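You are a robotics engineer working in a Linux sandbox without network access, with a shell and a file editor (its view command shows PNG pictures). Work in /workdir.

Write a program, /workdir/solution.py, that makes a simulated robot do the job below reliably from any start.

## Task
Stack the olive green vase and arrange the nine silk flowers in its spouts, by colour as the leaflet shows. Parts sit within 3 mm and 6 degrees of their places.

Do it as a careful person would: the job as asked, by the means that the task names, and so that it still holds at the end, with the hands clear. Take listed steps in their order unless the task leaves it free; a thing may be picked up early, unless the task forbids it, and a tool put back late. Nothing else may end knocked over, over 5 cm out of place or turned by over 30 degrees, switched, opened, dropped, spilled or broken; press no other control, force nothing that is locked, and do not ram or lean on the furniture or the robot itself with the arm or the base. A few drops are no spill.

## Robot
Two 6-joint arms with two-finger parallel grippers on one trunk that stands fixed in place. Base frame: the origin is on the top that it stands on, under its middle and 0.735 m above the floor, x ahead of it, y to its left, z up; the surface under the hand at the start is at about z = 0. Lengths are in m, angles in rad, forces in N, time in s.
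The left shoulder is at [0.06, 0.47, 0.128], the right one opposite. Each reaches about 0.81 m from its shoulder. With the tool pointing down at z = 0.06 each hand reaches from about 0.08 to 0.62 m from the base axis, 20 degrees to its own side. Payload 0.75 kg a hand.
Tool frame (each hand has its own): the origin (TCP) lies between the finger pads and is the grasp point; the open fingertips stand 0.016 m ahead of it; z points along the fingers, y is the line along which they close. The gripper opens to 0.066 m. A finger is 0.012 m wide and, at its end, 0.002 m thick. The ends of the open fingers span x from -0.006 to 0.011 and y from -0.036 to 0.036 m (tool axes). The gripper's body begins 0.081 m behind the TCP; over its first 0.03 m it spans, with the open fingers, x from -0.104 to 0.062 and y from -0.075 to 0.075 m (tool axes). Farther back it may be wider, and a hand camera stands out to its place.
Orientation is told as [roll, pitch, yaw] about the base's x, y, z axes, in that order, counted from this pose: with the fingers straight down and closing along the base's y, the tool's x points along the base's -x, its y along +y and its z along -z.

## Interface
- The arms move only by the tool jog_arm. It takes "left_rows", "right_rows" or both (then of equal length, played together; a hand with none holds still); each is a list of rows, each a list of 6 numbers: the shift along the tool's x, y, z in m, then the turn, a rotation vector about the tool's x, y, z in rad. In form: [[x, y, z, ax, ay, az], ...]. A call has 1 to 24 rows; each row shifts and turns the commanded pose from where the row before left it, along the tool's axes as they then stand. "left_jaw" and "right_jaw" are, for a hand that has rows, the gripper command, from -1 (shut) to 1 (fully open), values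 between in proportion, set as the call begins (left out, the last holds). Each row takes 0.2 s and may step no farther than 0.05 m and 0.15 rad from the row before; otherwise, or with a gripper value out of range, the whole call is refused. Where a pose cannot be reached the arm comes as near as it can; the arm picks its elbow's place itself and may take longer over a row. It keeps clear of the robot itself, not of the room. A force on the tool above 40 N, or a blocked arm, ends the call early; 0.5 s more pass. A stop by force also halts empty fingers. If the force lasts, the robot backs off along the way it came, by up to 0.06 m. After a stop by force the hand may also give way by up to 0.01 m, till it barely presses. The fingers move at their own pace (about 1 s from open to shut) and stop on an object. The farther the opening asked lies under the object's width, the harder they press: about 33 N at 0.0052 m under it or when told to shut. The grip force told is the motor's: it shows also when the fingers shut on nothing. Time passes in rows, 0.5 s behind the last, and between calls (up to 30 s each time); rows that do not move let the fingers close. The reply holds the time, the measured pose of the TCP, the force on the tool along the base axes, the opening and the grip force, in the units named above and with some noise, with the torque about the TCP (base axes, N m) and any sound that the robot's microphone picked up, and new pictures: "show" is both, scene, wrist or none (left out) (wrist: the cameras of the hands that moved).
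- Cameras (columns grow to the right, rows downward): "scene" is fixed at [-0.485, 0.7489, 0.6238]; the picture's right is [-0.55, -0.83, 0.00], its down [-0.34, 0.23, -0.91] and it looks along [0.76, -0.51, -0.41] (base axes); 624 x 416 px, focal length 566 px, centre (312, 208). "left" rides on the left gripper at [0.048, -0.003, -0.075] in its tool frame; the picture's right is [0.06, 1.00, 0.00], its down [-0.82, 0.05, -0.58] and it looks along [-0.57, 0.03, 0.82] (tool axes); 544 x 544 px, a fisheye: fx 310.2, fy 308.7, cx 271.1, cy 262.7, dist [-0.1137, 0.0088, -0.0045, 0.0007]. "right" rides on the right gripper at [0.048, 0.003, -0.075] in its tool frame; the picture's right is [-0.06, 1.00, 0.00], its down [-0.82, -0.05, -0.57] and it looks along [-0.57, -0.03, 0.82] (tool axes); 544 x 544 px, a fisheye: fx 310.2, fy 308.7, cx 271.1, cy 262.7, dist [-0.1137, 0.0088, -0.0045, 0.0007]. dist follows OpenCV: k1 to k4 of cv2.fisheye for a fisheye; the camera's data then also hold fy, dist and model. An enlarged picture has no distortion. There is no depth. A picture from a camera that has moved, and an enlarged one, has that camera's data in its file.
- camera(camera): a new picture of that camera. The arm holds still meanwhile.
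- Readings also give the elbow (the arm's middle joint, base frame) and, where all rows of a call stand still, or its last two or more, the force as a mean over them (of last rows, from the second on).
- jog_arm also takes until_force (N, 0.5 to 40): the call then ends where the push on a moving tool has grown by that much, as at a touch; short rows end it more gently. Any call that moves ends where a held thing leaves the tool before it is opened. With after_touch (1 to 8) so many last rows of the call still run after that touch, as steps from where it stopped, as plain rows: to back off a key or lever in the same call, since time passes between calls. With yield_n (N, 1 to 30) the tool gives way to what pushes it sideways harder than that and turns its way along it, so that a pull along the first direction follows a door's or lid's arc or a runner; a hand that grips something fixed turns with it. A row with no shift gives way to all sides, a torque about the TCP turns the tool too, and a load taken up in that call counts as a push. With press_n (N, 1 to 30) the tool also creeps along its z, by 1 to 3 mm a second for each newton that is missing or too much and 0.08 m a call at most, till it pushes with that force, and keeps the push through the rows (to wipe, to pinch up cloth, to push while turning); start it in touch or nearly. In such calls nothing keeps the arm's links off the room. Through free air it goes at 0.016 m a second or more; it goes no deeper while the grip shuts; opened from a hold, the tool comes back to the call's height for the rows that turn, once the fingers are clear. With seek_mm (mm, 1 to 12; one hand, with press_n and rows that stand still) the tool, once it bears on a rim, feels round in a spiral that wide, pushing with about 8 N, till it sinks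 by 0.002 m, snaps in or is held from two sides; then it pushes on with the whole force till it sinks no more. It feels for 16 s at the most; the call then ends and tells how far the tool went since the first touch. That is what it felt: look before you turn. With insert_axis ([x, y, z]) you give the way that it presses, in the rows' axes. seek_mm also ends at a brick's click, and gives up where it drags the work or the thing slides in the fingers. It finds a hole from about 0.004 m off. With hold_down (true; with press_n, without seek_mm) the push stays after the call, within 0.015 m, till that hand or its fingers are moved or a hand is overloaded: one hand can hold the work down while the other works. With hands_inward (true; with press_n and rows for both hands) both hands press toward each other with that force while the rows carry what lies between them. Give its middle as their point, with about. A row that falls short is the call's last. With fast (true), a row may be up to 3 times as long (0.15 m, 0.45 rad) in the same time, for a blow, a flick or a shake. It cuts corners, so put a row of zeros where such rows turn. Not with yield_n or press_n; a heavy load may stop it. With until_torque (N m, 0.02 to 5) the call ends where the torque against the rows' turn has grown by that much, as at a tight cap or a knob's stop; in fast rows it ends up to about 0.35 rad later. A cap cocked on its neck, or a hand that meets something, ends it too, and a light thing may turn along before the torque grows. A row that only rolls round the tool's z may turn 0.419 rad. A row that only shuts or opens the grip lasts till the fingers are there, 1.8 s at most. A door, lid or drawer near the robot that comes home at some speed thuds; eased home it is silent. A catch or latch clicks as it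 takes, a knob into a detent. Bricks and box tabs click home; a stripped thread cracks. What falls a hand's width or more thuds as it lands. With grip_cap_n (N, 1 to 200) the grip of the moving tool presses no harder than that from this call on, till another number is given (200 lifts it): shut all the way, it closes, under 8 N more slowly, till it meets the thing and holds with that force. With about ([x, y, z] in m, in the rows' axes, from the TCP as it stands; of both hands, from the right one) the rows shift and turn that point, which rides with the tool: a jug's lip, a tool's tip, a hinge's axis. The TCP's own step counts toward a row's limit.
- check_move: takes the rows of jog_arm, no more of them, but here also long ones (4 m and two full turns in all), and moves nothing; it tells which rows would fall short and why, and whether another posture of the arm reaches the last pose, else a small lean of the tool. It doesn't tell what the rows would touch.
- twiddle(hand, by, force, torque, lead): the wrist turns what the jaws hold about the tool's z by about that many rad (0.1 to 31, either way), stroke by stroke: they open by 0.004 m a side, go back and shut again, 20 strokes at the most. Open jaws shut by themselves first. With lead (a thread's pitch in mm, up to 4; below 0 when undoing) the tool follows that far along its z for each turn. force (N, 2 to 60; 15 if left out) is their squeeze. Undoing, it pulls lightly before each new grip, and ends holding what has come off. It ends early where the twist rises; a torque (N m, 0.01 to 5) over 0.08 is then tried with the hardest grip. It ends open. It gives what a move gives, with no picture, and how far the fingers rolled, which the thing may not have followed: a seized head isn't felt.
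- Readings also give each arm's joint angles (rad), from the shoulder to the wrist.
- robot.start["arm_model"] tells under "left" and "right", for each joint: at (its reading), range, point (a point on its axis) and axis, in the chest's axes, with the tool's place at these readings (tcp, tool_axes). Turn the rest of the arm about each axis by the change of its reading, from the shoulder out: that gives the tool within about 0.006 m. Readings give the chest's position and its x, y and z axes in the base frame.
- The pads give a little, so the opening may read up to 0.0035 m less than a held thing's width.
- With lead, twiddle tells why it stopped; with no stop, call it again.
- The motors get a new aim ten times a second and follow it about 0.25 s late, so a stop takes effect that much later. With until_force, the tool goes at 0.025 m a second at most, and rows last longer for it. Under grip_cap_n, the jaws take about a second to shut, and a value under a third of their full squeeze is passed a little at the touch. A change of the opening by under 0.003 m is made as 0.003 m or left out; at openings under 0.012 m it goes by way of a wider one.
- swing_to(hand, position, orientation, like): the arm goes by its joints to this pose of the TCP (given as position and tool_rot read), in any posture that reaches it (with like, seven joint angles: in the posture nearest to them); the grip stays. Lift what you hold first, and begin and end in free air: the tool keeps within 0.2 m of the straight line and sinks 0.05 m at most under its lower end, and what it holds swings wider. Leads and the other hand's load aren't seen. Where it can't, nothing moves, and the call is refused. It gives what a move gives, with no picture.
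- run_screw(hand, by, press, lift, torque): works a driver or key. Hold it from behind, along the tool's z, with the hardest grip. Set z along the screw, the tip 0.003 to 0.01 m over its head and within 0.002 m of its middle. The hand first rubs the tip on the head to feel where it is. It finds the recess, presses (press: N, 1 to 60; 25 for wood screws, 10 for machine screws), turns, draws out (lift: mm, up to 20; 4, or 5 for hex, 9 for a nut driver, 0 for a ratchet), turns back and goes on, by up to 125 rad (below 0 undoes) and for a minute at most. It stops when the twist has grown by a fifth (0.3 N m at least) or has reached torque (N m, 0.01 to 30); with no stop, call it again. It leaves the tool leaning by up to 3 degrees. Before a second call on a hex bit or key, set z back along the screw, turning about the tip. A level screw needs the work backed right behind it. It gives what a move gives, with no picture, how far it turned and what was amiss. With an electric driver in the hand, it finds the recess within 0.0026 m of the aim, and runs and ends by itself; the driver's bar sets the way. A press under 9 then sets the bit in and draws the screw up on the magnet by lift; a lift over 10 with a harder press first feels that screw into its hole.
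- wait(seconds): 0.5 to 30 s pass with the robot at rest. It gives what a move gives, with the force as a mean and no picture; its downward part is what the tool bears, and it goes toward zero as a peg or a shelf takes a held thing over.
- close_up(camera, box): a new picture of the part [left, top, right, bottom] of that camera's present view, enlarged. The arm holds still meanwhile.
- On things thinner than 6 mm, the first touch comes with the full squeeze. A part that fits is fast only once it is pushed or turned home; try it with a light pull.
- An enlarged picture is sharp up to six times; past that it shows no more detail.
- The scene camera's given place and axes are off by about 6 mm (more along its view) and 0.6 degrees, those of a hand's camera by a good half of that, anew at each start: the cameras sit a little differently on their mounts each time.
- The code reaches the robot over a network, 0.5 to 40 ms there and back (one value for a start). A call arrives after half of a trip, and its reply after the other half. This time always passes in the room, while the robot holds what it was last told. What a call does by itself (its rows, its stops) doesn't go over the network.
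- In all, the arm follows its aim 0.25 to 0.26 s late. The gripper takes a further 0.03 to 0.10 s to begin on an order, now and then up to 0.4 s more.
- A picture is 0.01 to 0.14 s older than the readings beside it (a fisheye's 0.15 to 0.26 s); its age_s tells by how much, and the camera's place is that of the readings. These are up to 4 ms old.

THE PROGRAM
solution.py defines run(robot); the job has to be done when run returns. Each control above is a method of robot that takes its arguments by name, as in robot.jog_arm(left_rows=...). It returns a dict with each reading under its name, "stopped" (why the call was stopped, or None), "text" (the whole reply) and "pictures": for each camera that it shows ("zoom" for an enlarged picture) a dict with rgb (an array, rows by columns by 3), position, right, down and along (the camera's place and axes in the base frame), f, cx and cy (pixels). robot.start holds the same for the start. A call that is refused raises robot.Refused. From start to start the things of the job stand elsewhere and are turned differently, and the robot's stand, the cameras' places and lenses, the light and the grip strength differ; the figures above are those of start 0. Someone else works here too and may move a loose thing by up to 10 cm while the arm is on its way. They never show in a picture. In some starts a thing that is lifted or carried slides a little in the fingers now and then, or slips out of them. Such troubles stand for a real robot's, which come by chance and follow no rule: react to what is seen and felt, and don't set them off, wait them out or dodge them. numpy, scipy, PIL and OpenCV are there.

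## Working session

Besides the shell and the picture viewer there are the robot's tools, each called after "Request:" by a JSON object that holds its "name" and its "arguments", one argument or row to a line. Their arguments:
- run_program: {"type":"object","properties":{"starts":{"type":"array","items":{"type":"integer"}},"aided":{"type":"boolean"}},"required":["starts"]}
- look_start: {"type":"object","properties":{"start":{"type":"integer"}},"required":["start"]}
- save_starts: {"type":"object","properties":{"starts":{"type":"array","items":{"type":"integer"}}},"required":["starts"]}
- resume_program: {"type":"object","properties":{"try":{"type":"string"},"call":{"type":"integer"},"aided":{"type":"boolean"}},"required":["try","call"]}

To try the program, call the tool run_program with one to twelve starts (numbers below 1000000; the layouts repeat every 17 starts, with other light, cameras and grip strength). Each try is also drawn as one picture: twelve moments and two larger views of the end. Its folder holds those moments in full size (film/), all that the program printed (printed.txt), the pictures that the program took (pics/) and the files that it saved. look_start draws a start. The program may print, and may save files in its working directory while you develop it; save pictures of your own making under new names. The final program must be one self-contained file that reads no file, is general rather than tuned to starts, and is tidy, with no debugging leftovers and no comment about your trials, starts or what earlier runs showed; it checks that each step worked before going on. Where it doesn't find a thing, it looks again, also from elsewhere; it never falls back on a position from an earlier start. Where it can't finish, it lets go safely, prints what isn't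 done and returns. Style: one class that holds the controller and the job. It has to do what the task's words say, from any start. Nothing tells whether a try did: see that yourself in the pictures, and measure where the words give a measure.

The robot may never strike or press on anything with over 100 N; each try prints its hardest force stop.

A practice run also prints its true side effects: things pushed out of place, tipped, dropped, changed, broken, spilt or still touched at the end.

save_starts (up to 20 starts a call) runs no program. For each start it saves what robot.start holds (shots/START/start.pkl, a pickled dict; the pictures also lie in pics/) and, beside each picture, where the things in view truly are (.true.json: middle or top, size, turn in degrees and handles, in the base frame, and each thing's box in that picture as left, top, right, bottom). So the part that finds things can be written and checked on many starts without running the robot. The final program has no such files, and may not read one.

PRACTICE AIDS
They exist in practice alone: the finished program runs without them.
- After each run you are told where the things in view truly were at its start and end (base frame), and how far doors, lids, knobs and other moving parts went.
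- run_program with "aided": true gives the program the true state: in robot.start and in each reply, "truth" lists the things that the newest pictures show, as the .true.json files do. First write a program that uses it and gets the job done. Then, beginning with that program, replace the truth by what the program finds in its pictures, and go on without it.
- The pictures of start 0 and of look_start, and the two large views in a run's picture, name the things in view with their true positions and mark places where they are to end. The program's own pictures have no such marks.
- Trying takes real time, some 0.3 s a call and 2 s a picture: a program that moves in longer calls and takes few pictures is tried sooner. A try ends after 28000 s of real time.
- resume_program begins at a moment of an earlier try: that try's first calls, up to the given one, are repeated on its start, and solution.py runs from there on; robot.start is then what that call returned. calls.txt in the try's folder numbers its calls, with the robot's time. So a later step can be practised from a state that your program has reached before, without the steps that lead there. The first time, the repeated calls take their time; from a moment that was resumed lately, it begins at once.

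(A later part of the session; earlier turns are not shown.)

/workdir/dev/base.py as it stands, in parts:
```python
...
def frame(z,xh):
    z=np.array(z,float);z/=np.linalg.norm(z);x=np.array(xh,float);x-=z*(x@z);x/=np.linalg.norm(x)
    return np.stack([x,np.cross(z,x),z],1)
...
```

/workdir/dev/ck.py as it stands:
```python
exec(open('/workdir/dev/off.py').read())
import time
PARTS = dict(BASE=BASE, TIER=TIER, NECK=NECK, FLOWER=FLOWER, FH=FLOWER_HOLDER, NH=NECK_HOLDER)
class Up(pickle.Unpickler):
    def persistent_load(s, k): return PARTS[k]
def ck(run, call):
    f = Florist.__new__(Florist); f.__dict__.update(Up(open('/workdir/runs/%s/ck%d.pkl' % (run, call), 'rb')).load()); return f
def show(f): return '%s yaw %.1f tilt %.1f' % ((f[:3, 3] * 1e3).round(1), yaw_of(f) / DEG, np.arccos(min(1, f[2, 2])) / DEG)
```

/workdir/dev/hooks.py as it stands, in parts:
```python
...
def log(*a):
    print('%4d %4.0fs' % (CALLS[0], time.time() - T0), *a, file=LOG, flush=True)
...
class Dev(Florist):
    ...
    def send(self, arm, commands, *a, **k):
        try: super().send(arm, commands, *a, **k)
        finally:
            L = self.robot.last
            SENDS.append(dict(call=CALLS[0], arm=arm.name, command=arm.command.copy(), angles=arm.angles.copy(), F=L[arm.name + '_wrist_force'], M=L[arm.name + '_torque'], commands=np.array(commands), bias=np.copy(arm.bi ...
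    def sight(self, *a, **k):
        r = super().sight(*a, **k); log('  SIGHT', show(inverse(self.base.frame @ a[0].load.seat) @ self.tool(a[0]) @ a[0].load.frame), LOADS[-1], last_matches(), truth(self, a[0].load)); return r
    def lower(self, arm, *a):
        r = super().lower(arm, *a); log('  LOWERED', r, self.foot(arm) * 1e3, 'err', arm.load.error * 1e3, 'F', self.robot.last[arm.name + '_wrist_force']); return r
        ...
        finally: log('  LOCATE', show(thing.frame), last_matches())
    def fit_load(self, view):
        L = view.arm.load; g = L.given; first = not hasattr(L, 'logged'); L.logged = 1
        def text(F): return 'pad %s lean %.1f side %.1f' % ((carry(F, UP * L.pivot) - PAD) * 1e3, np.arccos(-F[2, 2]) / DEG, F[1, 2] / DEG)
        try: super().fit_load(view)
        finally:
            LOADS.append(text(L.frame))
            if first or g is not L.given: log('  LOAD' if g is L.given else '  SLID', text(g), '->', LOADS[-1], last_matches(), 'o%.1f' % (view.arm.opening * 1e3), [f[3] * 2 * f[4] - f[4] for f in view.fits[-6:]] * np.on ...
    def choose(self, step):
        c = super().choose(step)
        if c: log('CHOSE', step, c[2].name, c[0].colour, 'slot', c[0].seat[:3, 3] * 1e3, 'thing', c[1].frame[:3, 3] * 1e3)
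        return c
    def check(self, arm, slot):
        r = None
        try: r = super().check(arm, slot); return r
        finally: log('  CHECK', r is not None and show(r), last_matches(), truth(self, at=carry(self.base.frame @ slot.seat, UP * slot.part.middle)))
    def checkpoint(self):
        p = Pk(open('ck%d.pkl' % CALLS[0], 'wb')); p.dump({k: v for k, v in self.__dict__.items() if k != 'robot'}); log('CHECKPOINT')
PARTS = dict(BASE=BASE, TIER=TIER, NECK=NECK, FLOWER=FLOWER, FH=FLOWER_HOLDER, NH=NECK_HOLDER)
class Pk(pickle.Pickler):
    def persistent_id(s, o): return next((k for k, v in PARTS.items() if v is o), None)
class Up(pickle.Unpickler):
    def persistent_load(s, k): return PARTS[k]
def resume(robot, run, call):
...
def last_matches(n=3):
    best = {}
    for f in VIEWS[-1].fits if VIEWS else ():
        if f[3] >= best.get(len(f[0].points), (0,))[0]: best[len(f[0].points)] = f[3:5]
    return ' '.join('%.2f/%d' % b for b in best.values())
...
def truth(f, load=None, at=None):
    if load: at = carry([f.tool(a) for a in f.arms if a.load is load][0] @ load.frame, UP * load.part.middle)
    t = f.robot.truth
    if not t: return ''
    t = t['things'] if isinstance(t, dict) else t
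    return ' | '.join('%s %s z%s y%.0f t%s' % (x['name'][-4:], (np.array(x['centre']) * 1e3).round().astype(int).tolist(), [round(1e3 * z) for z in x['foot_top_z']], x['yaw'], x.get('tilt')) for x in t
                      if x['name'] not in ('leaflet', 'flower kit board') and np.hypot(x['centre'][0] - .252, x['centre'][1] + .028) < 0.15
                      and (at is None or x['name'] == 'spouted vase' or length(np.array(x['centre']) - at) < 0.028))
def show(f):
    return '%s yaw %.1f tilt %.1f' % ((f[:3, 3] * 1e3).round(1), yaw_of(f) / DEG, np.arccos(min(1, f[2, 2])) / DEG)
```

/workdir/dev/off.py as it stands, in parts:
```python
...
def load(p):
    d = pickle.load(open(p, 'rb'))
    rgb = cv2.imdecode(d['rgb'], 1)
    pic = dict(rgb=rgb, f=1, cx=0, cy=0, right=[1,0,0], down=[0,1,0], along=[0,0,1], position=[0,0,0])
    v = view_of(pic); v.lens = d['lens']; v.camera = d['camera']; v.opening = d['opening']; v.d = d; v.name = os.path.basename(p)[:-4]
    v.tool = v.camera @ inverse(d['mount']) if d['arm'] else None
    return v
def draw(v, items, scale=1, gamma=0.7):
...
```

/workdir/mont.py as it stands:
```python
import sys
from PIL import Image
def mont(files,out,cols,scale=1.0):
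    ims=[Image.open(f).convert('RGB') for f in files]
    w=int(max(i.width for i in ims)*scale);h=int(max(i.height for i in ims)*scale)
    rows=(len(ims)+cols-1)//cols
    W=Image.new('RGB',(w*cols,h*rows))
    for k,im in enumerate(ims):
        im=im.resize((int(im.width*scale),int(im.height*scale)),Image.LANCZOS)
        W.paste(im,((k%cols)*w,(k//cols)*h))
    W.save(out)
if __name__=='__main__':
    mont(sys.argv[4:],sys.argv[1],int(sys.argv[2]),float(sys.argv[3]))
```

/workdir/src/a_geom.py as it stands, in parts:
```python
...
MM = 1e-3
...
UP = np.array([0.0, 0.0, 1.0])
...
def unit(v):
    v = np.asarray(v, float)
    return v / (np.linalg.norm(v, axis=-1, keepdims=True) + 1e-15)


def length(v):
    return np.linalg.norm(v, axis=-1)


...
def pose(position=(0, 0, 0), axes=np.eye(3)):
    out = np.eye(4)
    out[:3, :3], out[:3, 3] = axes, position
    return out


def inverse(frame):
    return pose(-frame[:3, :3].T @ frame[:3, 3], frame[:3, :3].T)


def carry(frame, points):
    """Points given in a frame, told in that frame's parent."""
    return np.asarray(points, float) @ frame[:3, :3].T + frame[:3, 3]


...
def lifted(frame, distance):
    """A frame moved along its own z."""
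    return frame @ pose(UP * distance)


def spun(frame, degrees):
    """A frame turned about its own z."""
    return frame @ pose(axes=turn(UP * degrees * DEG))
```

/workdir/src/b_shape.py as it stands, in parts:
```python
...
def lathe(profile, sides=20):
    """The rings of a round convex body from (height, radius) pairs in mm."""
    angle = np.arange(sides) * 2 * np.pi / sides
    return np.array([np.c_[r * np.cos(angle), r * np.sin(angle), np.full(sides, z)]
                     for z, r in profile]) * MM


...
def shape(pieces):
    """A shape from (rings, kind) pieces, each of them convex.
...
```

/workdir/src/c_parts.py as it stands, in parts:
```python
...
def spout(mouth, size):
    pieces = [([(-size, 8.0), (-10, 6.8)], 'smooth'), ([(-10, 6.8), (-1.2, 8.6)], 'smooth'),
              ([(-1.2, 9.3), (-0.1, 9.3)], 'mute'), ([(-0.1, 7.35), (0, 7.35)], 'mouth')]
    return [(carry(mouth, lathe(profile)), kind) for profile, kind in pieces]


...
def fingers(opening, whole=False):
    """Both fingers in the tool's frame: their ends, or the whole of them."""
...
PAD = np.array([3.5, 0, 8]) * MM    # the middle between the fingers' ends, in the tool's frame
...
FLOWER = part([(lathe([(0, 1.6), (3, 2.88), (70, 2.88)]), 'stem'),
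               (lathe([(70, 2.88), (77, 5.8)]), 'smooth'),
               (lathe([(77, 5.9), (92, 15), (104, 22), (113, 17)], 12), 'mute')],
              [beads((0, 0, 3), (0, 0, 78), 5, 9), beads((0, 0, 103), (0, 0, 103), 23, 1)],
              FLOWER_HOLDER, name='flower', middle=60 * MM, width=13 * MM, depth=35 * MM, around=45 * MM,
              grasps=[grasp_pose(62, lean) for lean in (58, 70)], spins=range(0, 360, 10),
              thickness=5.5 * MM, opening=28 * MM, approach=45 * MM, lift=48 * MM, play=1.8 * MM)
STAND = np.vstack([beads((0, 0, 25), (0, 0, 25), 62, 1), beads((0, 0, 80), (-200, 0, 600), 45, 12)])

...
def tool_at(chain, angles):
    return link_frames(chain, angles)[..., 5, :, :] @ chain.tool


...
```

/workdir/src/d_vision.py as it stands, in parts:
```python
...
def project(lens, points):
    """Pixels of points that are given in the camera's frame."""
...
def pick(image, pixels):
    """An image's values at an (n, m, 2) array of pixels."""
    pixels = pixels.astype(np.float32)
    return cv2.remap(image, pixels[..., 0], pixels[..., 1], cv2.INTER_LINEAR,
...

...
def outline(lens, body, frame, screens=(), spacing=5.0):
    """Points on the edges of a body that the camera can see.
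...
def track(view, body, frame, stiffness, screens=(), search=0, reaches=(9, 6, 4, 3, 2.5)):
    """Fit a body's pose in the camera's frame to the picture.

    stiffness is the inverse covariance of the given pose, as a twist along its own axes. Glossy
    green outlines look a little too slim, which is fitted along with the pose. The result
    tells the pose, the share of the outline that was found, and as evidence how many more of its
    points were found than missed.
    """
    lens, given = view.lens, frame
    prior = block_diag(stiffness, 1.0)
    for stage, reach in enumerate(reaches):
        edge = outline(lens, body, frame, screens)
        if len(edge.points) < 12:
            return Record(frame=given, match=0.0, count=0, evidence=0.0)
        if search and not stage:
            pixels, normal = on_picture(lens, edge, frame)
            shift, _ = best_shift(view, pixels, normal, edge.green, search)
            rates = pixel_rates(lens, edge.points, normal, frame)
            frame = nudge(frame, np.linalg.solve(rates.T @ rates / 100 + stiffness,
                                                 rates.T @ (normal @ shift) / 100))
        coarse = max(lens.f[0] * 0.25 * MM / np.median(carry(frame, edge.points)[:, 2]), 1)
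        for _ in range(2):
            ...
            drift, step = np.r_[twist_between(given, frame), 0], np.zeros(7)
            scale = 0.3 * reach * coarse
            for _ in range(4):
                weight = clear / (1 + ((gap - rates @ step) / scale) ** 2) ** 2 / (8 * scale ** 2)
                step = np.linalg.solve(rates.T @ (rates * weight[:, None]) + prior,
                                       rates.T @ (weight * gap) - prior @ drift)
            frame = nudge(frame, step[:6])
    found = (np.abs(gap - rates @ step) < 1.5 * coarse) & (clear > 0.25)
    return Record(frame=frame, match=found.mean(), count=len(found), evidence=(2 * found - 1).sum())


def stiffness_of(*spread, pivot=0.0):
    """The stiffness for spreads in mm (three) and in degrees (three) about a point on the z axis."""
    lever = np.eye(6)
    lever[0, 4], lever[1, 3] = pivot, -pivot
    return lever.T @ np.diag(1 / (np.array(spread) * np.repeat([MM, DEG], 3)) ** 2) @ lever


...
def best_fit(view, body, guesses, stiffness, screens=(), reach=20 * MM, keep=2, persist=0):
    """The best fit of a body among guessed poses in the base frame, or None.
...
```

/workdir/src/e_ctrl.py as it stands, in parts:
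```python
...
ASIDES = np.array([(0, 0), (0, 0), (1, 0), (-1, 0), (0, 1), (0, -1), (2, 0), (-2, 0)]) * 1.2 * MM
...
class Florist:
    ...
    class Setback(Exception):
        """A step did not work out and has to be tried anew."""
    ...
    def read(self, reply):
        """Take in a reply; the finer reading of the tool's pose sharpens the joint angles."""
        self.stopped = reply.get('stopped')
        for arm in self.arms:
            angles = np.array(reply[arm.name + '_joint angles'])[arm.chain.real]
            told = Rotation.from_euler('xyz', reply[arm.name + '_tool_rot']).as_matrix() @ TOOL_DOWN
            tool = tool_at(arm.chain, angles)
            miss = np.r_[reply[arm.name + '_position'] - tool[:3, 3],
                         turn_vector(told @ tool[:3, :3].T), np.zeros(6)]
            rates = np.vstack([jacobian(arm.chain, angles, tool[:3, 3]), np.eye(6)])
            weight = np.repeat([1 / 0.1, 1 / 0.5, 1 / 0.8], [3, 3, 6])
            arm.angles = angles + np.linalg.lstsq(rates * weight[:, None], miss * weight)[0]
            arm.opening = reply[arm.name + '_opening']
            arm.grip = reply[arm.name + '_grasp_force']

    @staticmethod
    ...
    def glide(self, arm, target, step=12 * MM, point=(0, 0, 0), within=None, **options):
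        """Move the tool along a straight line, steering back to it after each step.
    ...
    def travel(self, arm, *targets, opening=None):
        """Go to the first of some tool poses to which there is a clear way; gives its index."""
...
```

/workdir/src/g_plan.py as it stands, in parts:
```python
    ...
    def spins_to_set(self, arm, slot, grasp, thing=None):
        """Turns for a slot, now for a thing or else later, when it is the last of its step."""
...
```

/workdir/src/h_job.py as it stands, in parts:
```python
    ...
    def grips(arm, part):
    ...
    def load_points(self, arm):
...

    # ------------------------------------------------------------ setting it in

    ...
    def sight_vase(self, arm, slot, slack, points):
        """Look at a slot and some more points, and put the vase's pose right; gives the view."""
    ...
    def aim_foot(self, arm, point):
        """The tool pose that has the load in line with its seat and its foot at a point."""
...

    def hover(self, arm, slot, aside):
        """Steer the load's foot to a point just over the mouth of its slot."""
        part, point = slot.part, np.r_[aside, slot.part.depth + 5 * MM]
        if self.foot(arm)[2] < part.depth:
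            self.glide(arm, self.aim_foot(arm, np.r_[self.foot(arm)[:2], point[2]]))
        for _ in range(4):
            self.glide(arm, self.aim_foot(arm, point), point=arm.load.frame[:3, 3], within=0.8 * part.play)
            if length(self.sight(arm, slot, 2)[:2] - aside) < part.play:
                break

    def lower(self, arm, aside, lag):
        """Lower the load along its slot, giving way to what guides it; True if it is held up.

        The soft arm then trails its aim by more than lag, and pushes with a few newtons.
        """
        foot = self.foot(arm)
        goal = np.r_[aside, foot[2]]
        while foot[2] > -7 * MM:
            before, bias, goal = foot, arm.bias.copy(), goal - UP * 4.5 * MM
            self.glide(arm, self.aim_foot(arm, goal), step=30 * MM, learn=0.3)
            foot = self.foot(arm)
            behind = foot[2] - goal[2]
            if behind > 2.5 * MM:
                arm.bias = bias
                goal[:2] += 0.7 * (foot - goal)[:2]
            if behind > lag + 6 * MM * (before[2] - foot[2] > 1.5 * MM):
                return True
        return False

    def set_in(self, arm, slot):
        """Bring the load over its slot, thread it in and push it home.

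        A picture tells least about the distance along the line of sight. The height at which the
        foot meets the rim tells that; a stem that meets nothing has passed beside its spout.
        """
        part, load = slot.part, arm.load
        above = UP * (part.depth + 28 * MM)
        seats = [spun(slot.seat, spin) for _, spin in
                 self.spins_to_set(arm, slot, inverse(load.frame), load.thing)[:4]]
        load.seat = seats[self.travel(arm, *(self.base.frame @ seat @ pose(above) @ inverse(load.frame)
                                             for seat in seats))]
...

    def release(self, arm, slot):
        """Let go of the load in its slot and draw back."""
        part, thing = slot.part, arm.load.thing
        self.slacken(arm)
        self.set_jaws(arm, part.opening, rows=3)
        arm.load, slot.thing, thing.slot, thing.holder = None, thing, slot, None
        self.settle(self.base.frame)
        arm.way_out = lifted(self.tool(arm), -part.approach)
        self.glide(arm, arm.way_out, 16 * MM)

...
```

Request:
{"name": "run_program", "arguments": {
  "starts": [21,3]
}}

```text
start 21: the program ran to its end; ended at 694 s after 525 calls; force stops 0; side effects: fv flower8 is still touched; picture: runs/025_start21/film.png
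truly, at the start (base frame, m): vase tier middle [0.186, 0.137, 0.057], turned -78.0 degrees; vase neck middle [0.254, -0.206, 0.047], turned -78.0 degrees; silk marigold middle [0.344, 0.309, 0.067], turned -78.0 degrees; silk marigold middle [0.362, -0.229, 0.067], turned -78.0 degrees; silk marigold middle [0.292, -0.336, 0.067], turned -78.0 degrees; silk marigold middle [0.281, 0.198, 0.067], turned -78.0 degrees; silk daisy middle [0.458, -0.301, 0.067], turned -78.0 degrees; silk daisy middle [0.158, 0.269, 0.067], turned -78.0 degrees; silk daisy middle [0.251, 0.289, 0.067], turned -78.0 degrees; silk daisy middle [0.458, -0.205, 0.067], turned -78.0 degrees; silk marigold middle [0.373, 0.218, 0.067], turned -78.0 degrees; spouted vase middle [0.252, -0.028, 0.059], turned -78.0 degrees; flower kit board middle [0.335, -0.01, 0.02], turned -78.0 degrees; leaflet middle [0.549, 0.514, 0.133], turned -82.0 degrees
truly, at the end (base frame, m): vase tier middle [0.254, -0.028, 0.115], turned -79.0 degrees; vase neck middle [0.253, -0.027, 0.161], turned -34.0 degrees; silk marigold middle [0.255, -0.026, 0.221], turned -111.0 degrees; silk marigold middle [0.361, -0.229, 0.067], turned -78.0 degrees; silk marigold middle [0.292, -0.336, 0.067], turned -78.0 degrees; silk marigold middle [0.306, 0.052, 0.12], turned -165.0 degrees; silk daisy middle [0.301, -0.059, 0.179], turned -106.0 degrees; silk daisy middle [0.285, 0.02, 0.179], turned -64.0 degrees; silk daisy middle [0.206, 0.004, 0.179], turned -93.0 degrees; silk daisy middle [0.223, -0.075, 0.179], turned -173.0 degrees; silk marigold middle [0.176, 0.021, 0.123], turned -133.0 degrees; spouted vase middle [0.253, -0.028, 0.059], turned -78.0 degrees; flower kit board middle [0.335, -0.01, 0.02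], turned -78.0 degrees; colour fan deck middle [0.25, -0.625, 0.009], turned -4.0 degrees
SETBACK the flower has shifted in the fingers

start 3: the program ran to its end; ended at 769 s after 552 calls; force stops 0; side effects: none; picture: runs/025_start3/film.png
truly, at the start (base frame, m): vase tier middle [0.186, 0.137, 0.057], turned -78.0 degrees; vase neck middle [0.254, -0.206, 0.047], turned -78.0 degrees; silk marigold middle [0.344, 0.309, 0.067], turned -78.0 degrees; silk marigold middle [0.362, -0.229, 0.067], turned -78.0 degrees; silk marigold middle [0.292, -0.336, 0.067], turned -78.0 degrees; silk marigold middle [0.281, 0.198, 0.067], turned -78.0 degrees; silk daisy middle [0.458, -0.301, 0.067], turned -78.0 degrees; silk daisy middle [0.158, 0.269, 0.067], turned -78.0 degrees; silk daisy middle [0.251, 0.289, 0.067], turned -78.0 degrees; silk daisy middle [0.458, -0.205, 0.067], turned -78.0 degrees; silk marigold middle [0.373, 0.218, 0.067], turned -78.0 degrees; spouted vase middle [0.252, -0.028, 0.059], turned -78.0 degrees; flower kit board middle [0.335, -0.01, 0.02], turned -78.0 degrees; leaflet middle [0.566, 0.431, 0.133], turned -84.0 degrees
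truly, at the end (base frame, m): vase tier middle [0.253, -0.03, 0.115], turned -78.0 degrees; vase neck middle [0.253, -0.03, 0.161], turned -32.0 degrees; silk marigold middle [0.251, -0.029, 0.221], turned -110.0 degrees; silk marigold middle [0.201, -0.11, 0.121], turned -50.0 degrees; silk marigold middle [0.333, -0.083, 0.121], turned -81.0 degrees; silk marigold middle [0.306, 0.05, 0.12], turned -164.0 degrees; silk daisy middle [0.301, -0.062, 0.179], turned -100.0 degrees; silk daisy middle [0.285, 0.017, 0.179], turned -64.0 degrees; silk daisy middle [0.206, 0.001, 0.179], turned -93.0 degrees; silk daisy middle [0.222, -0.078, 0.179], turned 177.0 degrees; silk marigold middle [0.173, 0.022, 0.121], turned -121.0 degrees; spouted vase middle [0.253, -0.031, 0.059], turned -78.0 degrees; leaflet middle [0.566, 0.431, 0.133], turned -84.0 degrees; colour fan deck middle [0.25, -0.625, 0.009], turned -4.0 degrees; flower kit board middle [0.335, -0.01, 0.02], turned -78.0 degrees
```

```bash
cd /workdir && for r in 21 3; do echo == $r; grep -v "CHECKPOINT\|LOCATE\|SIGHT" runs/025_start$r/log.txt | cut -c1-190 | grep "SLID\|LOWERED\|SETBACK\|CAL" | tr -s ' '; done; tail -12 runs/025_start21/log.txt | cut -c1-200 | tr -s ' '
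```

```text
== 21
 34 57s CAL [249.5 -26.6 10. ] yaw 12.7 tilt 0.0 [array([-1. , -0.2, -0.3, 2.1, 2. , 1.3]), array([ 0.9, 0.2, -0.2, -0.2, -1.1, -0.9])] [np.float64(0.97), np.float64(0.74)]
 89 135s LOWERED True [ 1.3 0.2 -0.6] err [0. 0. 0.] F [0.3, -0.4, 15.0]
 135 199s LOWERED True [ 2. -1.3 -3.1] err [0. 0. 0.] F [0.8, 1.1, 15.2]
 136 200s SLID pad [ 1.2 -0.1 0.4] lean 14.0 side 0.3 -> pad [ 1.1 0.1 -2.4] lean 14.0 side 0.9 0.72/718 0.73/143 o15.7 [ 35. -4. 65. -19. -5. -12.]
 182 264s LOWERED True [ 2.7 0.9 -1.3] err [0. 0. 0.] F [-1.8, 3.0, 8.6]
 225 320s LOWERED True [2. 0.5 0.4] err [0. 0. 0.] F [1.9, -4.0, 9.1]
 255 373s SLID pad [0. 0.7 0.6] lean 58.0 side 0.1 -> pad [-6.6 0.1 -3.5] lean 58.0 side -0.5 0.84/408 0.93/59 o4.8 [41. 28. 37. 28. 51. 23.]
 268 391s LOWERED True [1.2 2. 6.3] err [0. 0. 0.] F [-4.4, 6.7, 7.1]
 271 395s LOWERED True [5.4 6.5 6.9] err [0. 0. 0.] F [-9.5, 15.6, 12.8]
 290 426s LOWERED True [4.8 2. 5.6] err [0. 0. 0.] F [-6.4, 11.3, 7.9]
 292 429s LOWERED True [6.2 3.9 6.1] err [0. 0. 0.] F [-7.1, 12.1, 8.8]
 298 437s SLID pad [-6.6 0.1 -3.5] lean 58.0 side -0.5 -> pad [0.2 0.1 0.8] lean 58.0 side -0.1 0.81/483 0.90/49 o4.8 [29. 38. 32. 39. 25. 32.]
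 308 450s LOWERED True [ 5.5 0.9 -2.9] err [0. 0. 0.] F [-5.5, 7.6, 9.9]
 351 500s LOWERED True [ 1.9 1.8 -1.3] err [0. 0. 0.] F [0.6, 6.3, 10.7]
 398 578s LOWERED True [ 2. 2.3 -1.9] err [0. 0. 0.] F [-5.6, -14.7, 11.0]
 399 579s SLID pad [ 0.3 -0.6 -0.1] lean 58.1 side 0.3 -> pad [-6.5 -0.3 -4.3] lean 58.1 side 0.7 0.75/573 0.96/28 o4.8 [23. 26. 26. 16. 32. 19.]
 405 589s SLID pad [-6.5 -0.3 -4.3] lean 58.1 side 0.7 -> pad [ 0.3 -0.1 -0. ] lean 58.0 side 0.8 0.74/466 1.00/63 o4.8 [51. 64. 45. 66. 42. 63.]
 414 602s LOWERED True [ 2.3 1.5 -2.1] err [0. 0. 0.] F [-3.4, -14.5, 10.1]
 415 604s SLID pad [ 0.3 -0.1 -0. ] lean 58.0 side 0.8 -> pad [-6.4 -0.1 -4.2] lean 58.0 side 1.4 0.74/574 0.86/22 o4.8 [14. 14. 17. 13. 23. 16.]
 422 614s SLID pad [-6.4 -0.1 -4.2] lean 58.0 side 1.4 -> pad [0.3 0. 0.1] lean 58.0 side 0.9 0.66/464 0.98/64 o4.8 [49. 57. 47. 64. 46. 62.]
 432 627s LOWERED True [ 3.1 1.8 -2.3] err [0. 0. 0.] F [-6.4, -17.5, 11.9]
 478 699s LOWERED True [ 2.8 0.7 -1.3] err [0. 0. 0.] F [-3.8, 17.5, 10.1]
 521 758s LOWERED True [ 5.7 -0.1 -0.9] err [0. 0. 0.] F [-7.2, 17.8, 15.1]
 522 759s SETBACK the flower has shifted in the fingers
== 3
 30 49s CAL [241.5 -27.7 10. ] yaw 11.9 tilt 0.0 [array([ 1.5, 0.8, -0.5, -3. , 2.2, -2.2]), array([ 1.5, 1.2, -0.9, -3.2, 3. , 3.1])] [np.float64(0.97), np.float64(0.99)]
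 83 128s LOWERED True [ 1.5 0.3 -1.5] err [0. 0. 0.] F [1.7, -0.5, 12.9]
 136 197s LOWERED True [ 3.3 0.1 -2.8] err [0. 0. 0.] F [0.9, 0.8, 16.5]
 187 264s LOWERED True [ 2.7 0.3 -0.3] err [0. 0. 0.] F [1.5, 0.5, 10.5]
 232 325s LOWERED True [ 2.5 1. -1.7] err [0. 0. 0.] F [2.8, -2.6, 8.6]
 277 397s LOWERED True [ 3. 1.6 -1.4] err [0. 0. 0.] F [-4.6, -15.1, 9.9]
 323 465s LOWERED True [ 2.5 2.6 -0.6] err [0. 0. 0.] F [-7.6, 10.1, 8.1]
 366 517s LOWERED True [1.8 1.9 0. ] err [0. 0. 0.] F [0.4, 7.6, 8.9]
 413 590s LOWERED True [ 6.7 2.1 -1. ] err [0. 0. 0.] F [-5.1, 17.5, 9.9]
 456 652s LOWERED True [ 3.8 -3.2 -2.5] err [0. 0. 0.] F [-9.3, 16.0, 9.5]
 501 717s LOWERED True [ 2.4 -0.7 -2.4] err [0. 0. 0.] F [-10.0, -23.6, 15.1]
 532 755s SLID pad [ 0. -0. -0.8] lean 58.0 side 0.1 -> pad [-3.4 -0.1 -2.9] lean 58.0 side 0.1 0.87/431 0.89/105 o4.9 [67. 62. 81. 58. 58. 56.]
 543 769s LOWERED True [-2. -2.3 2.5] err [0. 0. 0.] F [3.9, -6.8, 8.2]
 485 707s CHECK [-1.2 0. 0.2] yaw -0.0 tilt 4.0 0.85/609 1.00/43 
 485 707s CHECKPOINT
 485 708s CHOSE 6 left orange slot [-41.7 41.7 65.2] thing [368.5 219.5 10. ]
 489 718s LOCATE [370.5 219.2 9.4] yaw 12.9 tilt 0.5 0.93/184
 492 720s LOCATE [370.5 219.1 9.3] yaw 13.3 tilt 0.5 0.87/240
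 496 723s LOCATE [370.3 219.2 9.8] yaw 12.2 tilt 0.6 0.89/244
 504 731s LOAD pad [-0.5 -0.8 -0.4] lean 58.0 side 0.1 -> pad [-0.9 0.1 -0.5] lean 57.8 side -0.1 1.00/117 o4.5 [117. 84. 93. 77. 77. 66.]
 507 739s SIGHT [ 0.1 3.8 63.7] yaw -0.6 tilt 1.9 pad [-0.8 -0. -0.5] lean 57.9 side -0.5 0.69/409 0.91/77 
 510 743s SIGHT [ 1. 0.8 40.6] yaw -0.3 tilt 0.4 pad [-1. 0.1 -0.5] lean 57.8 side -0.2 0.64/433 0.98/85 
 521 758s LOWERED True [ 5.7 -0.1 -0.9] err [0. 0. 0.] F [-7.2, 17.8, 15.1]
 522 759s SETBACK the flower has shifted in the fingers
 522 759s CHECKPOINT
```

```bash
cd /workdir && cat > dev/p10.py <<'EOF'
exec(open('/workdir/dev/ck.py').read())
import re
for run in sys.argv[1:]:
    S = {s['call']: s for s in pickle.load(open('runs/%s/sends.pkl' % run, 'rb'))}
    last = 0
    for line in open('runs/%s/log.txt' % run):
        if 'SIGHT' in line: last = int(line.split()[0])
        if 'CHOSE' in line: who = line.split()[3] + line.split()[4][0]
        if 'LOWERED' in line:
            c = int(line.split()[0]); ss = [S[k] for k in range(last + 1, c + 1) if k in S]; last = c
            if len(ss) < 4: continue
            P = np.array([tool_at(s['chain'], s['angles'])[:3, 3] for s in ss]); ax = unit(P[0] - P[-3])
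            F = np.array([s['F'] for s in ss])
            print(who, c, 'step', ' '.join('%.1f' % v for v in -np.diff(P @ ax) * 1e3)[-44:], '| Fax', ' '.join('%.0f' % v for v in F @ ax), '| Flat', ' '.join('%.0f' % v for v in length(np.cross(F - F[1], ax))[-4:]))
EOF
python3 dev/p10.py 025_start3 025_start21; python3 mont.py /tmp/l.png 3 0.7 runs/025_start21/v/0{255,272,399,522}.jpg runs/025_start3/v/0532.jpg runs/025_start3/v/0137.jpg
```

```text
2l 83 step 4.7 3.3 3.8 4.9 1.3 -0.0 | Fax 0 1 1 1 1 10 13 | Flat 1 1 2 3
3r 136 step 0.3 4.6 5.7 3.5 1.4 0.2 | Fax 2 1 2 3 -1 10 16 | Flat 1 4 2 2
4l 187 step 6.0 7.2 3.4 3.8 3.8 5.6 4.1 3.5 2.0 0.1 | Fax 2 2 1 2 2 2 3 3 3 6 11 | Flat 1 1 2 1
5r 232 step 5.0 2.5 4.2 6.6 4.6 6.0 0.6 5.5 2.9 0.5 | Fax 3 3 4 4 2 3 2 3 3 6 9 | Flat 1 2 1 1
5r 277 step 4.2 4.5 5.0 4.4 3.6 4.3 4.2 4.8 1.0 0.4 | Fax 2 2 2 2 2 3 2 3 3 10 16 | Flat 6 7 3 5
5l 323 step 4.4 3.4 4.0 6.5 3.4 5.2 3.7 4.8 1.7 0.4 | Fax 2 3 3 3 3 3 2 3 3 6 12 | Flat 0 2 0 9
5l 366 step 5.7 3.3 5.2 4.5 5.0 3.2 6.2 3.6 1.4 0.1 | Fax 2 2 3 3 2 2 3 2 2 6 11 | Flat 1 8 4 5
6l 413 step 5.3 3.8 4.7 3.9 5.3 2.8 5.2 4.5 1.5 0.5 | Fax 1 3 3 3 3 5 5 3 5 11 15 | Flat 3 6 8 12
6l 456 step 5.8 2.8 5.0 3.8 4.6 4.1 4.7 5.9 1.0 0.7 | Fax 3 5 4 4 4 4 6 6 7 12 18 | Flat 4 4 9 10
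6r 501 step 5.4 4.4 6.1 3.8 4.2 4.1 5.6 4.2 0.6 0.3 | Fax 3 3 3 1 3 4 4 2 4 17 27 | Flat 0 1 7 10
6r 543 step 6.0 1.3 1.8 7.5 7.6 4.7 2.6 6.0 1.4 0.3 | Fax 2 2 4 8 4 4 2 3 3 7 11 | Flat 3 2 4 4
2l 89 step 4.8 5.0 2.5 2.6 0.2 | Fax 1 1 2 1 8 15 | Flat 1 1 1 4
3r 135 step 5.4 2.7 5.4 4.4 0.2 -0.1 | Fax 3 3 4 3 2 8 15 | Flat 1 0 10 10
4l 182 step 3.8 5.5 4.8 4.3 5.5 4.6 5.4 3.6 0.3 -0.1 | Fax 1 3 2 3 4 3 3 4 4 8 8 | Flat 1 1 2 5
5r 225 step 5.7 4.9 4.1 4.1 5.2 4.8 2.9 3.3 0.2 | Fax 3 4 2 3 4 3 3 3 5 10 | Flat 2 3 1 3
5l 268 step 4.9 6.1 4.7 4.0 3.1 5.6 3.2 0.7 | Fax 2 2 3 2 3 2 2 4 10 | Flat 5 1 1 2
5l 290 step 4.1 5.4 5.7 5.7 3.5 4.4 3.3 2.1 0.3 | Fax 5 3 3 2 2 1 2 5 7 12 | Flat 3 4 1 4
5l 308 step 1.3 6.6 5.2 4.2 5.6 4.2 4.1 1.2 0.5 | Fax 2 4 2 2 3 2 4 5 8 12 | Flat 1 4 5 7
5l 351 step 3.9 5.5 3.3 4.2 4.8 6.1 4.6 4.2 0.8 0.1 | Fax 1 2 2 2 4 2 3 2 3 7 12 | Flat 2 2 2 5
5r 398 step 4.9 3.6 4.5 5.7 3.5 4.6 5.2 3.6 0.2 0.4 | Fax 2 2 3 3 2 2 1 3 5 7 16 | Flat 8 8 2 12
5r 414 step 2.9 5.1 5.8 4.8 3.9 4.4 2.4 0.6 | Fax 2 3 2 2 3 2 3 7 15 | Flat 6 6 4 5
5r 432 step 3.6 5.6 4.1 5.2 4.1 3.8 3.3 0.3 0.1 | Fax 1 3 3 3 4 2 2 3 11 18 | Flat 5 3 3 8
6l 478 step 4.7 4.6 3.5 3.5 6.2 3.9 3.5 4.6 4.4 0.3 | Fax 2 2 3 3 4 2 4 3 4 9 15 | Flat 3 3 8 16
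6l 521 step 3.9 4.2 3.5 5.4 5.0 4.4 3.7 5.8 1.3 0.4 | Fax 3 4 3 3 5 2 4 5 5 14 22 | Flat 2 2 4 8
```

View /tmp/l.png

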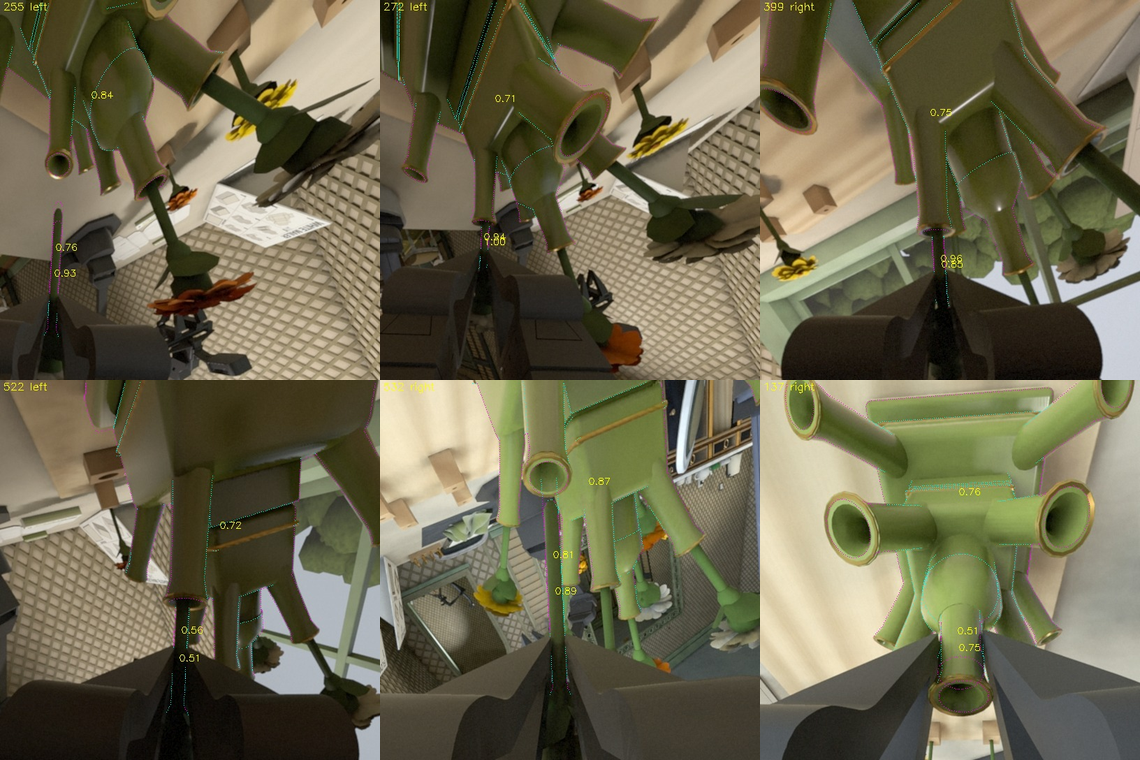

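```bash
cd /workdir && python3 - <<'EOF'
p='src/d_vision.py'; s=open(p).read()
s=s.replace("count=0, evidence=0.0)","count=0)")
s=s.replace("count=len(found), evidence=(2 * found - 1).sum())","count=len(found), points=edge.points, found=found)")
s=s.replace("""    tells the pose, the share of the outline that was found, and as evidence how many more of its
    points were found than missed.""","""    tells the pose, the outline's points, which of them were found and what share that is.""")
s=s.replace("""def stiffness_of(""",'''def stem_slide(fit):
    """How far up a fitted rod its outline begins, in so far as that is clearly not at zero."""
    order = np.argsort(-fit.points[:, 2])
    heights, gain = fit.points[order, 2] - 1.5 * MM, np.cumsum(2 * fit.found[order] - 1)
    best, given = gain.argmax(), np.abs(heights).argmin()
    return heights[best] * (gain[best] - gain[given] > 5 and abs(heights[best]) > 3 * MM)


def stiffness_of(''')
open(p,'w').write(s)

p='src/c_parts.py'; s=open(p).read()
s=s.replace("STAND = np.vstack","""STEM = shape([(lathe([(0, 1.6), (3, 2.88), (50, 2.88)]), 'stem')])
ROD = shape([(lathe([(-25, 2.88), (50, 2.88)]), 'smooth')])
STAND = np.vstack""")
open(p,'w').write(s)

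p='src/e_ctrl.py'; s=open(p).read()
s=s.replace("            arm.grip = reply[arm.name + '_grasp_force']\n","            arm.force = np.array(reply[arm.name + '_wrist_force'])\n")
open(p,'w').write(s)

p='src/h_job.py'; s=open(p).read()
a=s.index("    def fit_load(self"); b=s.index("    # ------------------------------------------------------------ setting it in")
s=s[:a]+'''    def fit_load(self, view):
        """Put right how the load sits in the fingers, from a view that shows its foot."""
        load, tool = view.arm.load, view.camera @ inverse(view.arm.mount)
        if not self.grips(view.arm, load.part):
            raise self.Setback(f'the {load.part.name} has slipped from the fingers')
        screens = self.screens(view, [load.thing])
        if load.part is FLOWER:
            stiffness = stiffness_of(0.7, 1.5, 1.2, 1.5, 0.8, 3, pivot=load.pivot)
            fit = best_fit(view, ROD, [tool @ load.given], stiffness, screens, reach=2.5 * MM)
            if fit and fit.count and stem_slide(fit):
                load.given, load.error = lifted(load.given, stem_slide(fit)), np.zeros(3)
            fit = best_fit(view, STEM, [tool @ load.given], stiffness, screens, reach=2.5 * MM)
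        else:
            guesses = [lifted(tool @ load.frame, slide * MM) for slide in (0, -4, 4, -8, -12)]
            fit = best_fit(view, load.part.shape, guesses,
                           stiffness_of(1.5, 1.5, 3, 1.5, 3, 3, pivot=load.pivot), screens,
                           reach=6 * MM, keep=5, persist=1)
        if not fit or fit.match < 0.55:
            raise self.Setback(f'the {load.part.name} has shifted in the fingers')
        load.frame = inverse(tool) @ fit.place

'''+s[b:]
a=s.index("    def sight(self"); b=s.index("    def release(self")
s=s[:a]+'''    def hover(self, arm, slot, aside):
        """Steer the load's foot to a point just over the mouth of its slot."""
        part, point = slot.part, np.r_[aside, slot.part.depth + 5 * MM]
        for _ in range(4):
            self.glide(arm, self.aim_foot(arm, point), point=arm.load.frame[:3, 3], within=0.8 * part.play)
            self.sight_vase(arm, slot, 2, self.load_points(arm))
            if length(self.foot(arm)[:2] - aside) < part.play:
                break

    def lower(self, arm, aside):
        """Lower the load along its slot till it is held up, which gives True, or well past its seat.

        In the mouth it pushes on a little longer, and gives way to what guides it.
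        """
        axis, foot = (self.base.frame @ arm.load.seat)[:3, 2], self.foot(arm)
        goal, friction = np.r_[aside, foot[2]], np.inf
        while foot[2] > -7 * MM:
            before, bias = foot, arm.bias.copy()
            entering = foot[2] > arm.load.part.depth - 10 * MM
            goal[2] -= 4.5 * MM if foot[2] > 7 * MM else 3 * MM
            self.glide(arm, self.aim_foot(arm, goal), step=30 * MM, learn=0.3)
            foot, friction = self.foot(arm), min(friction, arm.force @ axis)
            behind, push = foot[2] - goal[2], arm.force @ axis - friction
            if behind > 2.5 * MM:
                arm.bias = bias
                goal[:2] += 0.7 * entering * (foot - goal)[:2]
            strain = max(push / (9 if entering else 5.5), behind / ((10 if entering else 7) * MM))
            if strain > (1 if before[2] - foot[2] < 1.5 * MM else 1.7):
                return True
        return False

    def set_in(self, arm, slot):
        """Bring the load over its slot, thread it in and push it home.

        A picture tells least about the distance along the line of sight. The height at which the
        foot meets the rim tells that; a stem that meets nothing has passed beside its spout.
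        """
        part, load = slot.part, arm.load
        above = UP * (part.depth + 28 * MM)
        seats = [spun(slot.seat, spin) for _, spin in
                 self.spins_to_set(arm, slot, inverse(load.frame), load.thing)[:4]]
        load.seat = seats[self.travel(arm, *(self.base.frame @ seat @ pose(above) @ inverse(load.frame)
                                             for seat in seats))]
        leap = -10 * MM
        for aside in ASIDES:
            self.fit_load(self.sight_vase(arm, slot, 6, self.load_points(arm)))
            arm.way_out = self.aim_foot(arm, above)
            self.hover(arm, slot, aside)
            held_up, foot = self.lower(arm, aside), self.foot(arm)
            if not self.grips(arm, part):
                raise self.Setback(f'the {part.name} has slipped from the fingers')
            if held_up and foot[2] < 0.45 * part.depth:
                return
            self.glide(arm, self.aim_foot(arm, above + foot * [1, 1, 0]))
            sight_line = unit(-carry(inverse(load.frame), arm.mount[:3, 3]))
            if held_up:
                beyond = np.clip((part.depth - 1.5 * MM - foot[2]) / sight_line[2], -6 * MM, 6 * MM)
            else:
                beyond, leap = leap, -leap - np.sign(leap) * 10 * MM
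            load.error = load.error + beyond * sight_line
        raise self.Setback(f'the {part.name} does not go in')

'''+s[b:]
open(p,'w').write(s)

p='/workdir/dev/hooks.py'; s=open(p).read()
a=s.index("    def sight(self"); b=s.index("    def lower(self")
s=s[:a]+'''    def sight_vase(self, arm, *a):
        try: return super().sight_vase(arm, *a)
        finally:
            if arm.load: log('  SIGHT', show(inverse(self.base.frame @ arm.load.seat) @ self.tool(arm) @ arm.load.frame), last_matches(), truth(self, arm.load))
'''+s[b:]
s=s.replace("if first or g is not L.given: log(","log(").replace(", [f[3] * 2 * f[4] - f[4] for f in view.fits[-6:]] * np.ones(1))",")")
s=s.replace("grip=arm.grip, ","")
open(p,'w').write(s)
EOF
cat > dev/p11.py <<'EOF'
# stem-end detector on saved views: statistics of the found end
exec(open('/workdir/dev/ck.py').read())
import re
ends = []
for run in sys.argv[1:]:
    lines = open('runs/%s/log.txt' % run).read().split('\n'); step = 0; row = []
    for line in lines:
        if 'CHOSE' in line: step = int(line.split()[3]); n = 0
        if step >= 4 and ('SIGHT' in line or (' LOAD ' in line and n == 0)) and n < 2:
            n += 1; v = load('runs/%s/v/%04d.pkl' % (run, int(line.split()[0])))
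            guess = v.tool @ inverse(FLOWER.grasps[0]) ; best = None
            fr = [f for f in v.d['fits'] if f[0] == len(FLOWER.shape.points)]
            if n == 1: held = inverse(v.tool) @ v.camera @ min(fr, key=lambda f: length(carry(v.d['mount'] @ f[1], UP * .062) - PAD))[1]
            out = []
            for slide in (0, 6, -6):
                fit = best_fit(v, ROD, [v.tool @ lifted(held, slide * MM)], stiffness_of(0.7, 1.5, 1.2, 1.5, 0.8, 3, pivot=.062), [(fingers(v.opening, True), v.tool)], reach=2.5 * MM)
                out.append(round(stem_slide(fit) * 1e3))
            row.append('%s:%d/%d/%d' % (v.name.lstrip('0'), *out))
    print(run, ' '.join(row))
EOF
python3 dev/p11.py 025_start21 025_start3 023_start27 023_start28
```

```text
025_start21 161:0/-5/7 164:0/-5/7 207:0/-5/7 210:0/0/0 252:0/-5/7 255:0/0/28 333:0/-4/8 335:0/-5/0 378:0/-4/8 382:0/0/8 459:0/-5/7 463:0/-7/5 504:0/-5/7 507:0/-5/0
025_start3 164:0/-4/8 167:0/-4/8 214:0/-4/8 217:0/-5/8 258:0/-4/8 262:0/-5/8 305:0/-5/7 308:0/0/12 349:0/-4/8 351:0/-5/7 394:0/-5/7 398:0/0/0 439:0/-5/7 442:0/-6/0 484:0/-5/7 486:0/0/7 526:0/-5/7 528:0/-6/6
023_start27 172:0/-6/6 176:0/-6/6 219:0/-4/7 222:0/-4/8 265:0/-5/7 268:0/0/15 309:0/-5/6 311:-13/-17/0 355:0/-6/6 359:0/-6/6 403:0/-4/8 407:0/0/7 452:0/-6/6 455:0/-5/0 498:0/-6/6 500:0/-7/0 543:0/-4/8 545:0/-4/9
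023_start28 161:0/-5/6 164:0/-5/7 205:0/-3/9 208:0/0/9 253:0/-5/8 256:0/0/13 296:0/-5/7 298:0/-6/0 339:0/-5/7 343:0/0/10 385:0/-5/7 389:0/-9/0 428:0/-5/7 432:0/0/0 473:0/-4/8 475:0/0/8 514:0/-6/6 516:0/-7/0
```

```bash
cd /workdir && cat > dev/p12.py <<'EOF'
exec(open('/workdir/dev/ck.py').read())
ims = []
for run, n in [('025_start21', 210), ('025_start21', 255), ('025_start21', 335), ('025_start3', 398), ('025_start3', 442), ('023_start27', 311), ('023_start27', 268), ('023_start28', 432), ('023_start28', 389), ('023_start28', 516)]:
    v = load('runs/%s/v/%04d.pkl' % (run, n))
    fr = [f for f in v.d['fits'] if f[0] == len(FLOWER.shape.points)]
    g = v.camera @ min(fr, key=lambda f: length(carry(v.d['mount'] @ f[1], UP * .062) - PAD))[1]
    fit = best_fit(v, ROD, [g], stiffness_of(0.7, 1.5, 1.2, 1.5, 0.8, 3, pivot=.062), [(fingers(v.opening, True), v.tool)], reach=2.5 * MM)
    im = draw(v, [], 2); px = project(v.lens, carry(fit.frame, fit.points))
    for p, ok in zip(px * 2 + .5, fit.found): cv2.circle(im, tuple(np.round(p).astype(int)), 1, (255, 0, 255) if ok else (0, 255, 255), -1)
    c = (project(v.lens, carry(fit.frame, UP * 0.008)) * 2).astype(int)
    im = cv2.copyMakeBorder(im, 300, 300, 300, 300, 0)
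    ims.append(im[c[1] + 300 - 210:c[1] + 300 + 210, c[0] + 300 - 60:c[0] + 300 + 60])
cv2.imwrite('/tmp/l.png', np.hstack(ims))
EOF
python3 dev/p12.py
```

```text
(no output)
```

View /tmp/l.png

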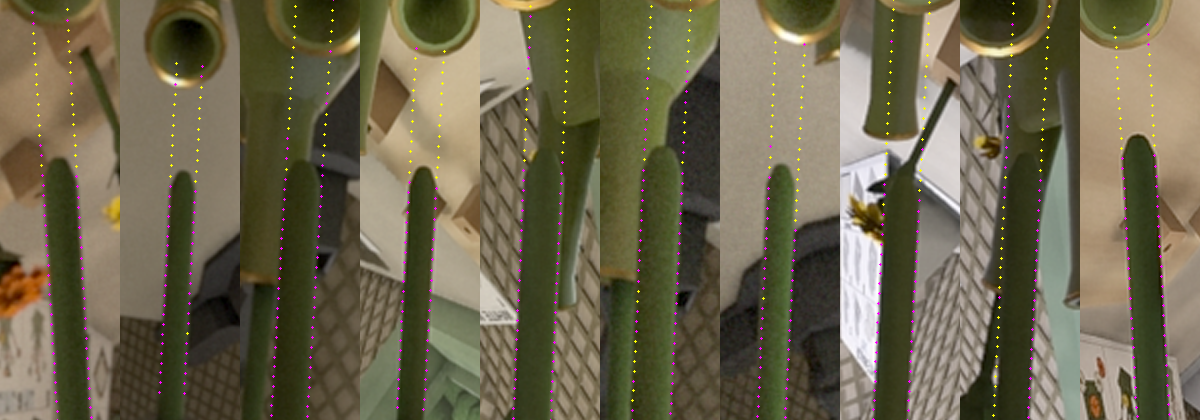

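```bash
cd /workdir && cat > dev/p13.py <<'EOF'
exec(open('/workdir/dev/ck.py').read())
ims = []
for run, n in [('025_start21', 255), ('025_start3', 398), ('023_start27', 268), ('023_start28', 516), ('025_start3', 214), ('025_start21', 252)]:
    v = load('runs/%s/v/%04d.pkl' % (run, n))
    fr = [f for f in v.d['fits'] if f[0] == len(FLOWER.shape.points)]
    g = v.camera @ min(fr, key=lambda f: length(carry(v.d['mount'] @ f[1], UP * .062) - PAD))[1]
    fit = best_fit(v, STEM, [g], stiffness_of(0.7, 1.5, 1.2, 1.5, 0.8, 3, pivot=.062), [(fingers(v.opening, True), v.tool)], reach=2.5 * MM)
    z, y = np.meshgrid(np.arange(-5, 12, 0.05), np.arange(-5, 5, 0.05), indexing='ij')
    px = project(v.lens, carry(fit.frame, np.dstack([0 * z, y, z]) * MM))
    im = (255 * (pick(v.rgb, px)[..., ::-1] / 255.) ** 0.6).astype(np.uint8).copy()
    e = outline(v.lens, STEM, fit.frame, [], 1.5); eye = inverse(fit.frame)[:3, 3]
    q = eye + (e.points - eye) * (-eye[0] / (e.points - eye)[:, :1])
    for p in q / MM:
        if p[2] < 11.9: cv2.circle(im, (int((p[1] + 5) * 20), int((p[2] + 5) * 20)), 1, (255, 0, 255), -1)
    ims.append(im)
cv2.imwrite('/tmp/l.png', np.hstack(ims))
EOF
python3 dev/p13.py
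```

```text
(no output)
```

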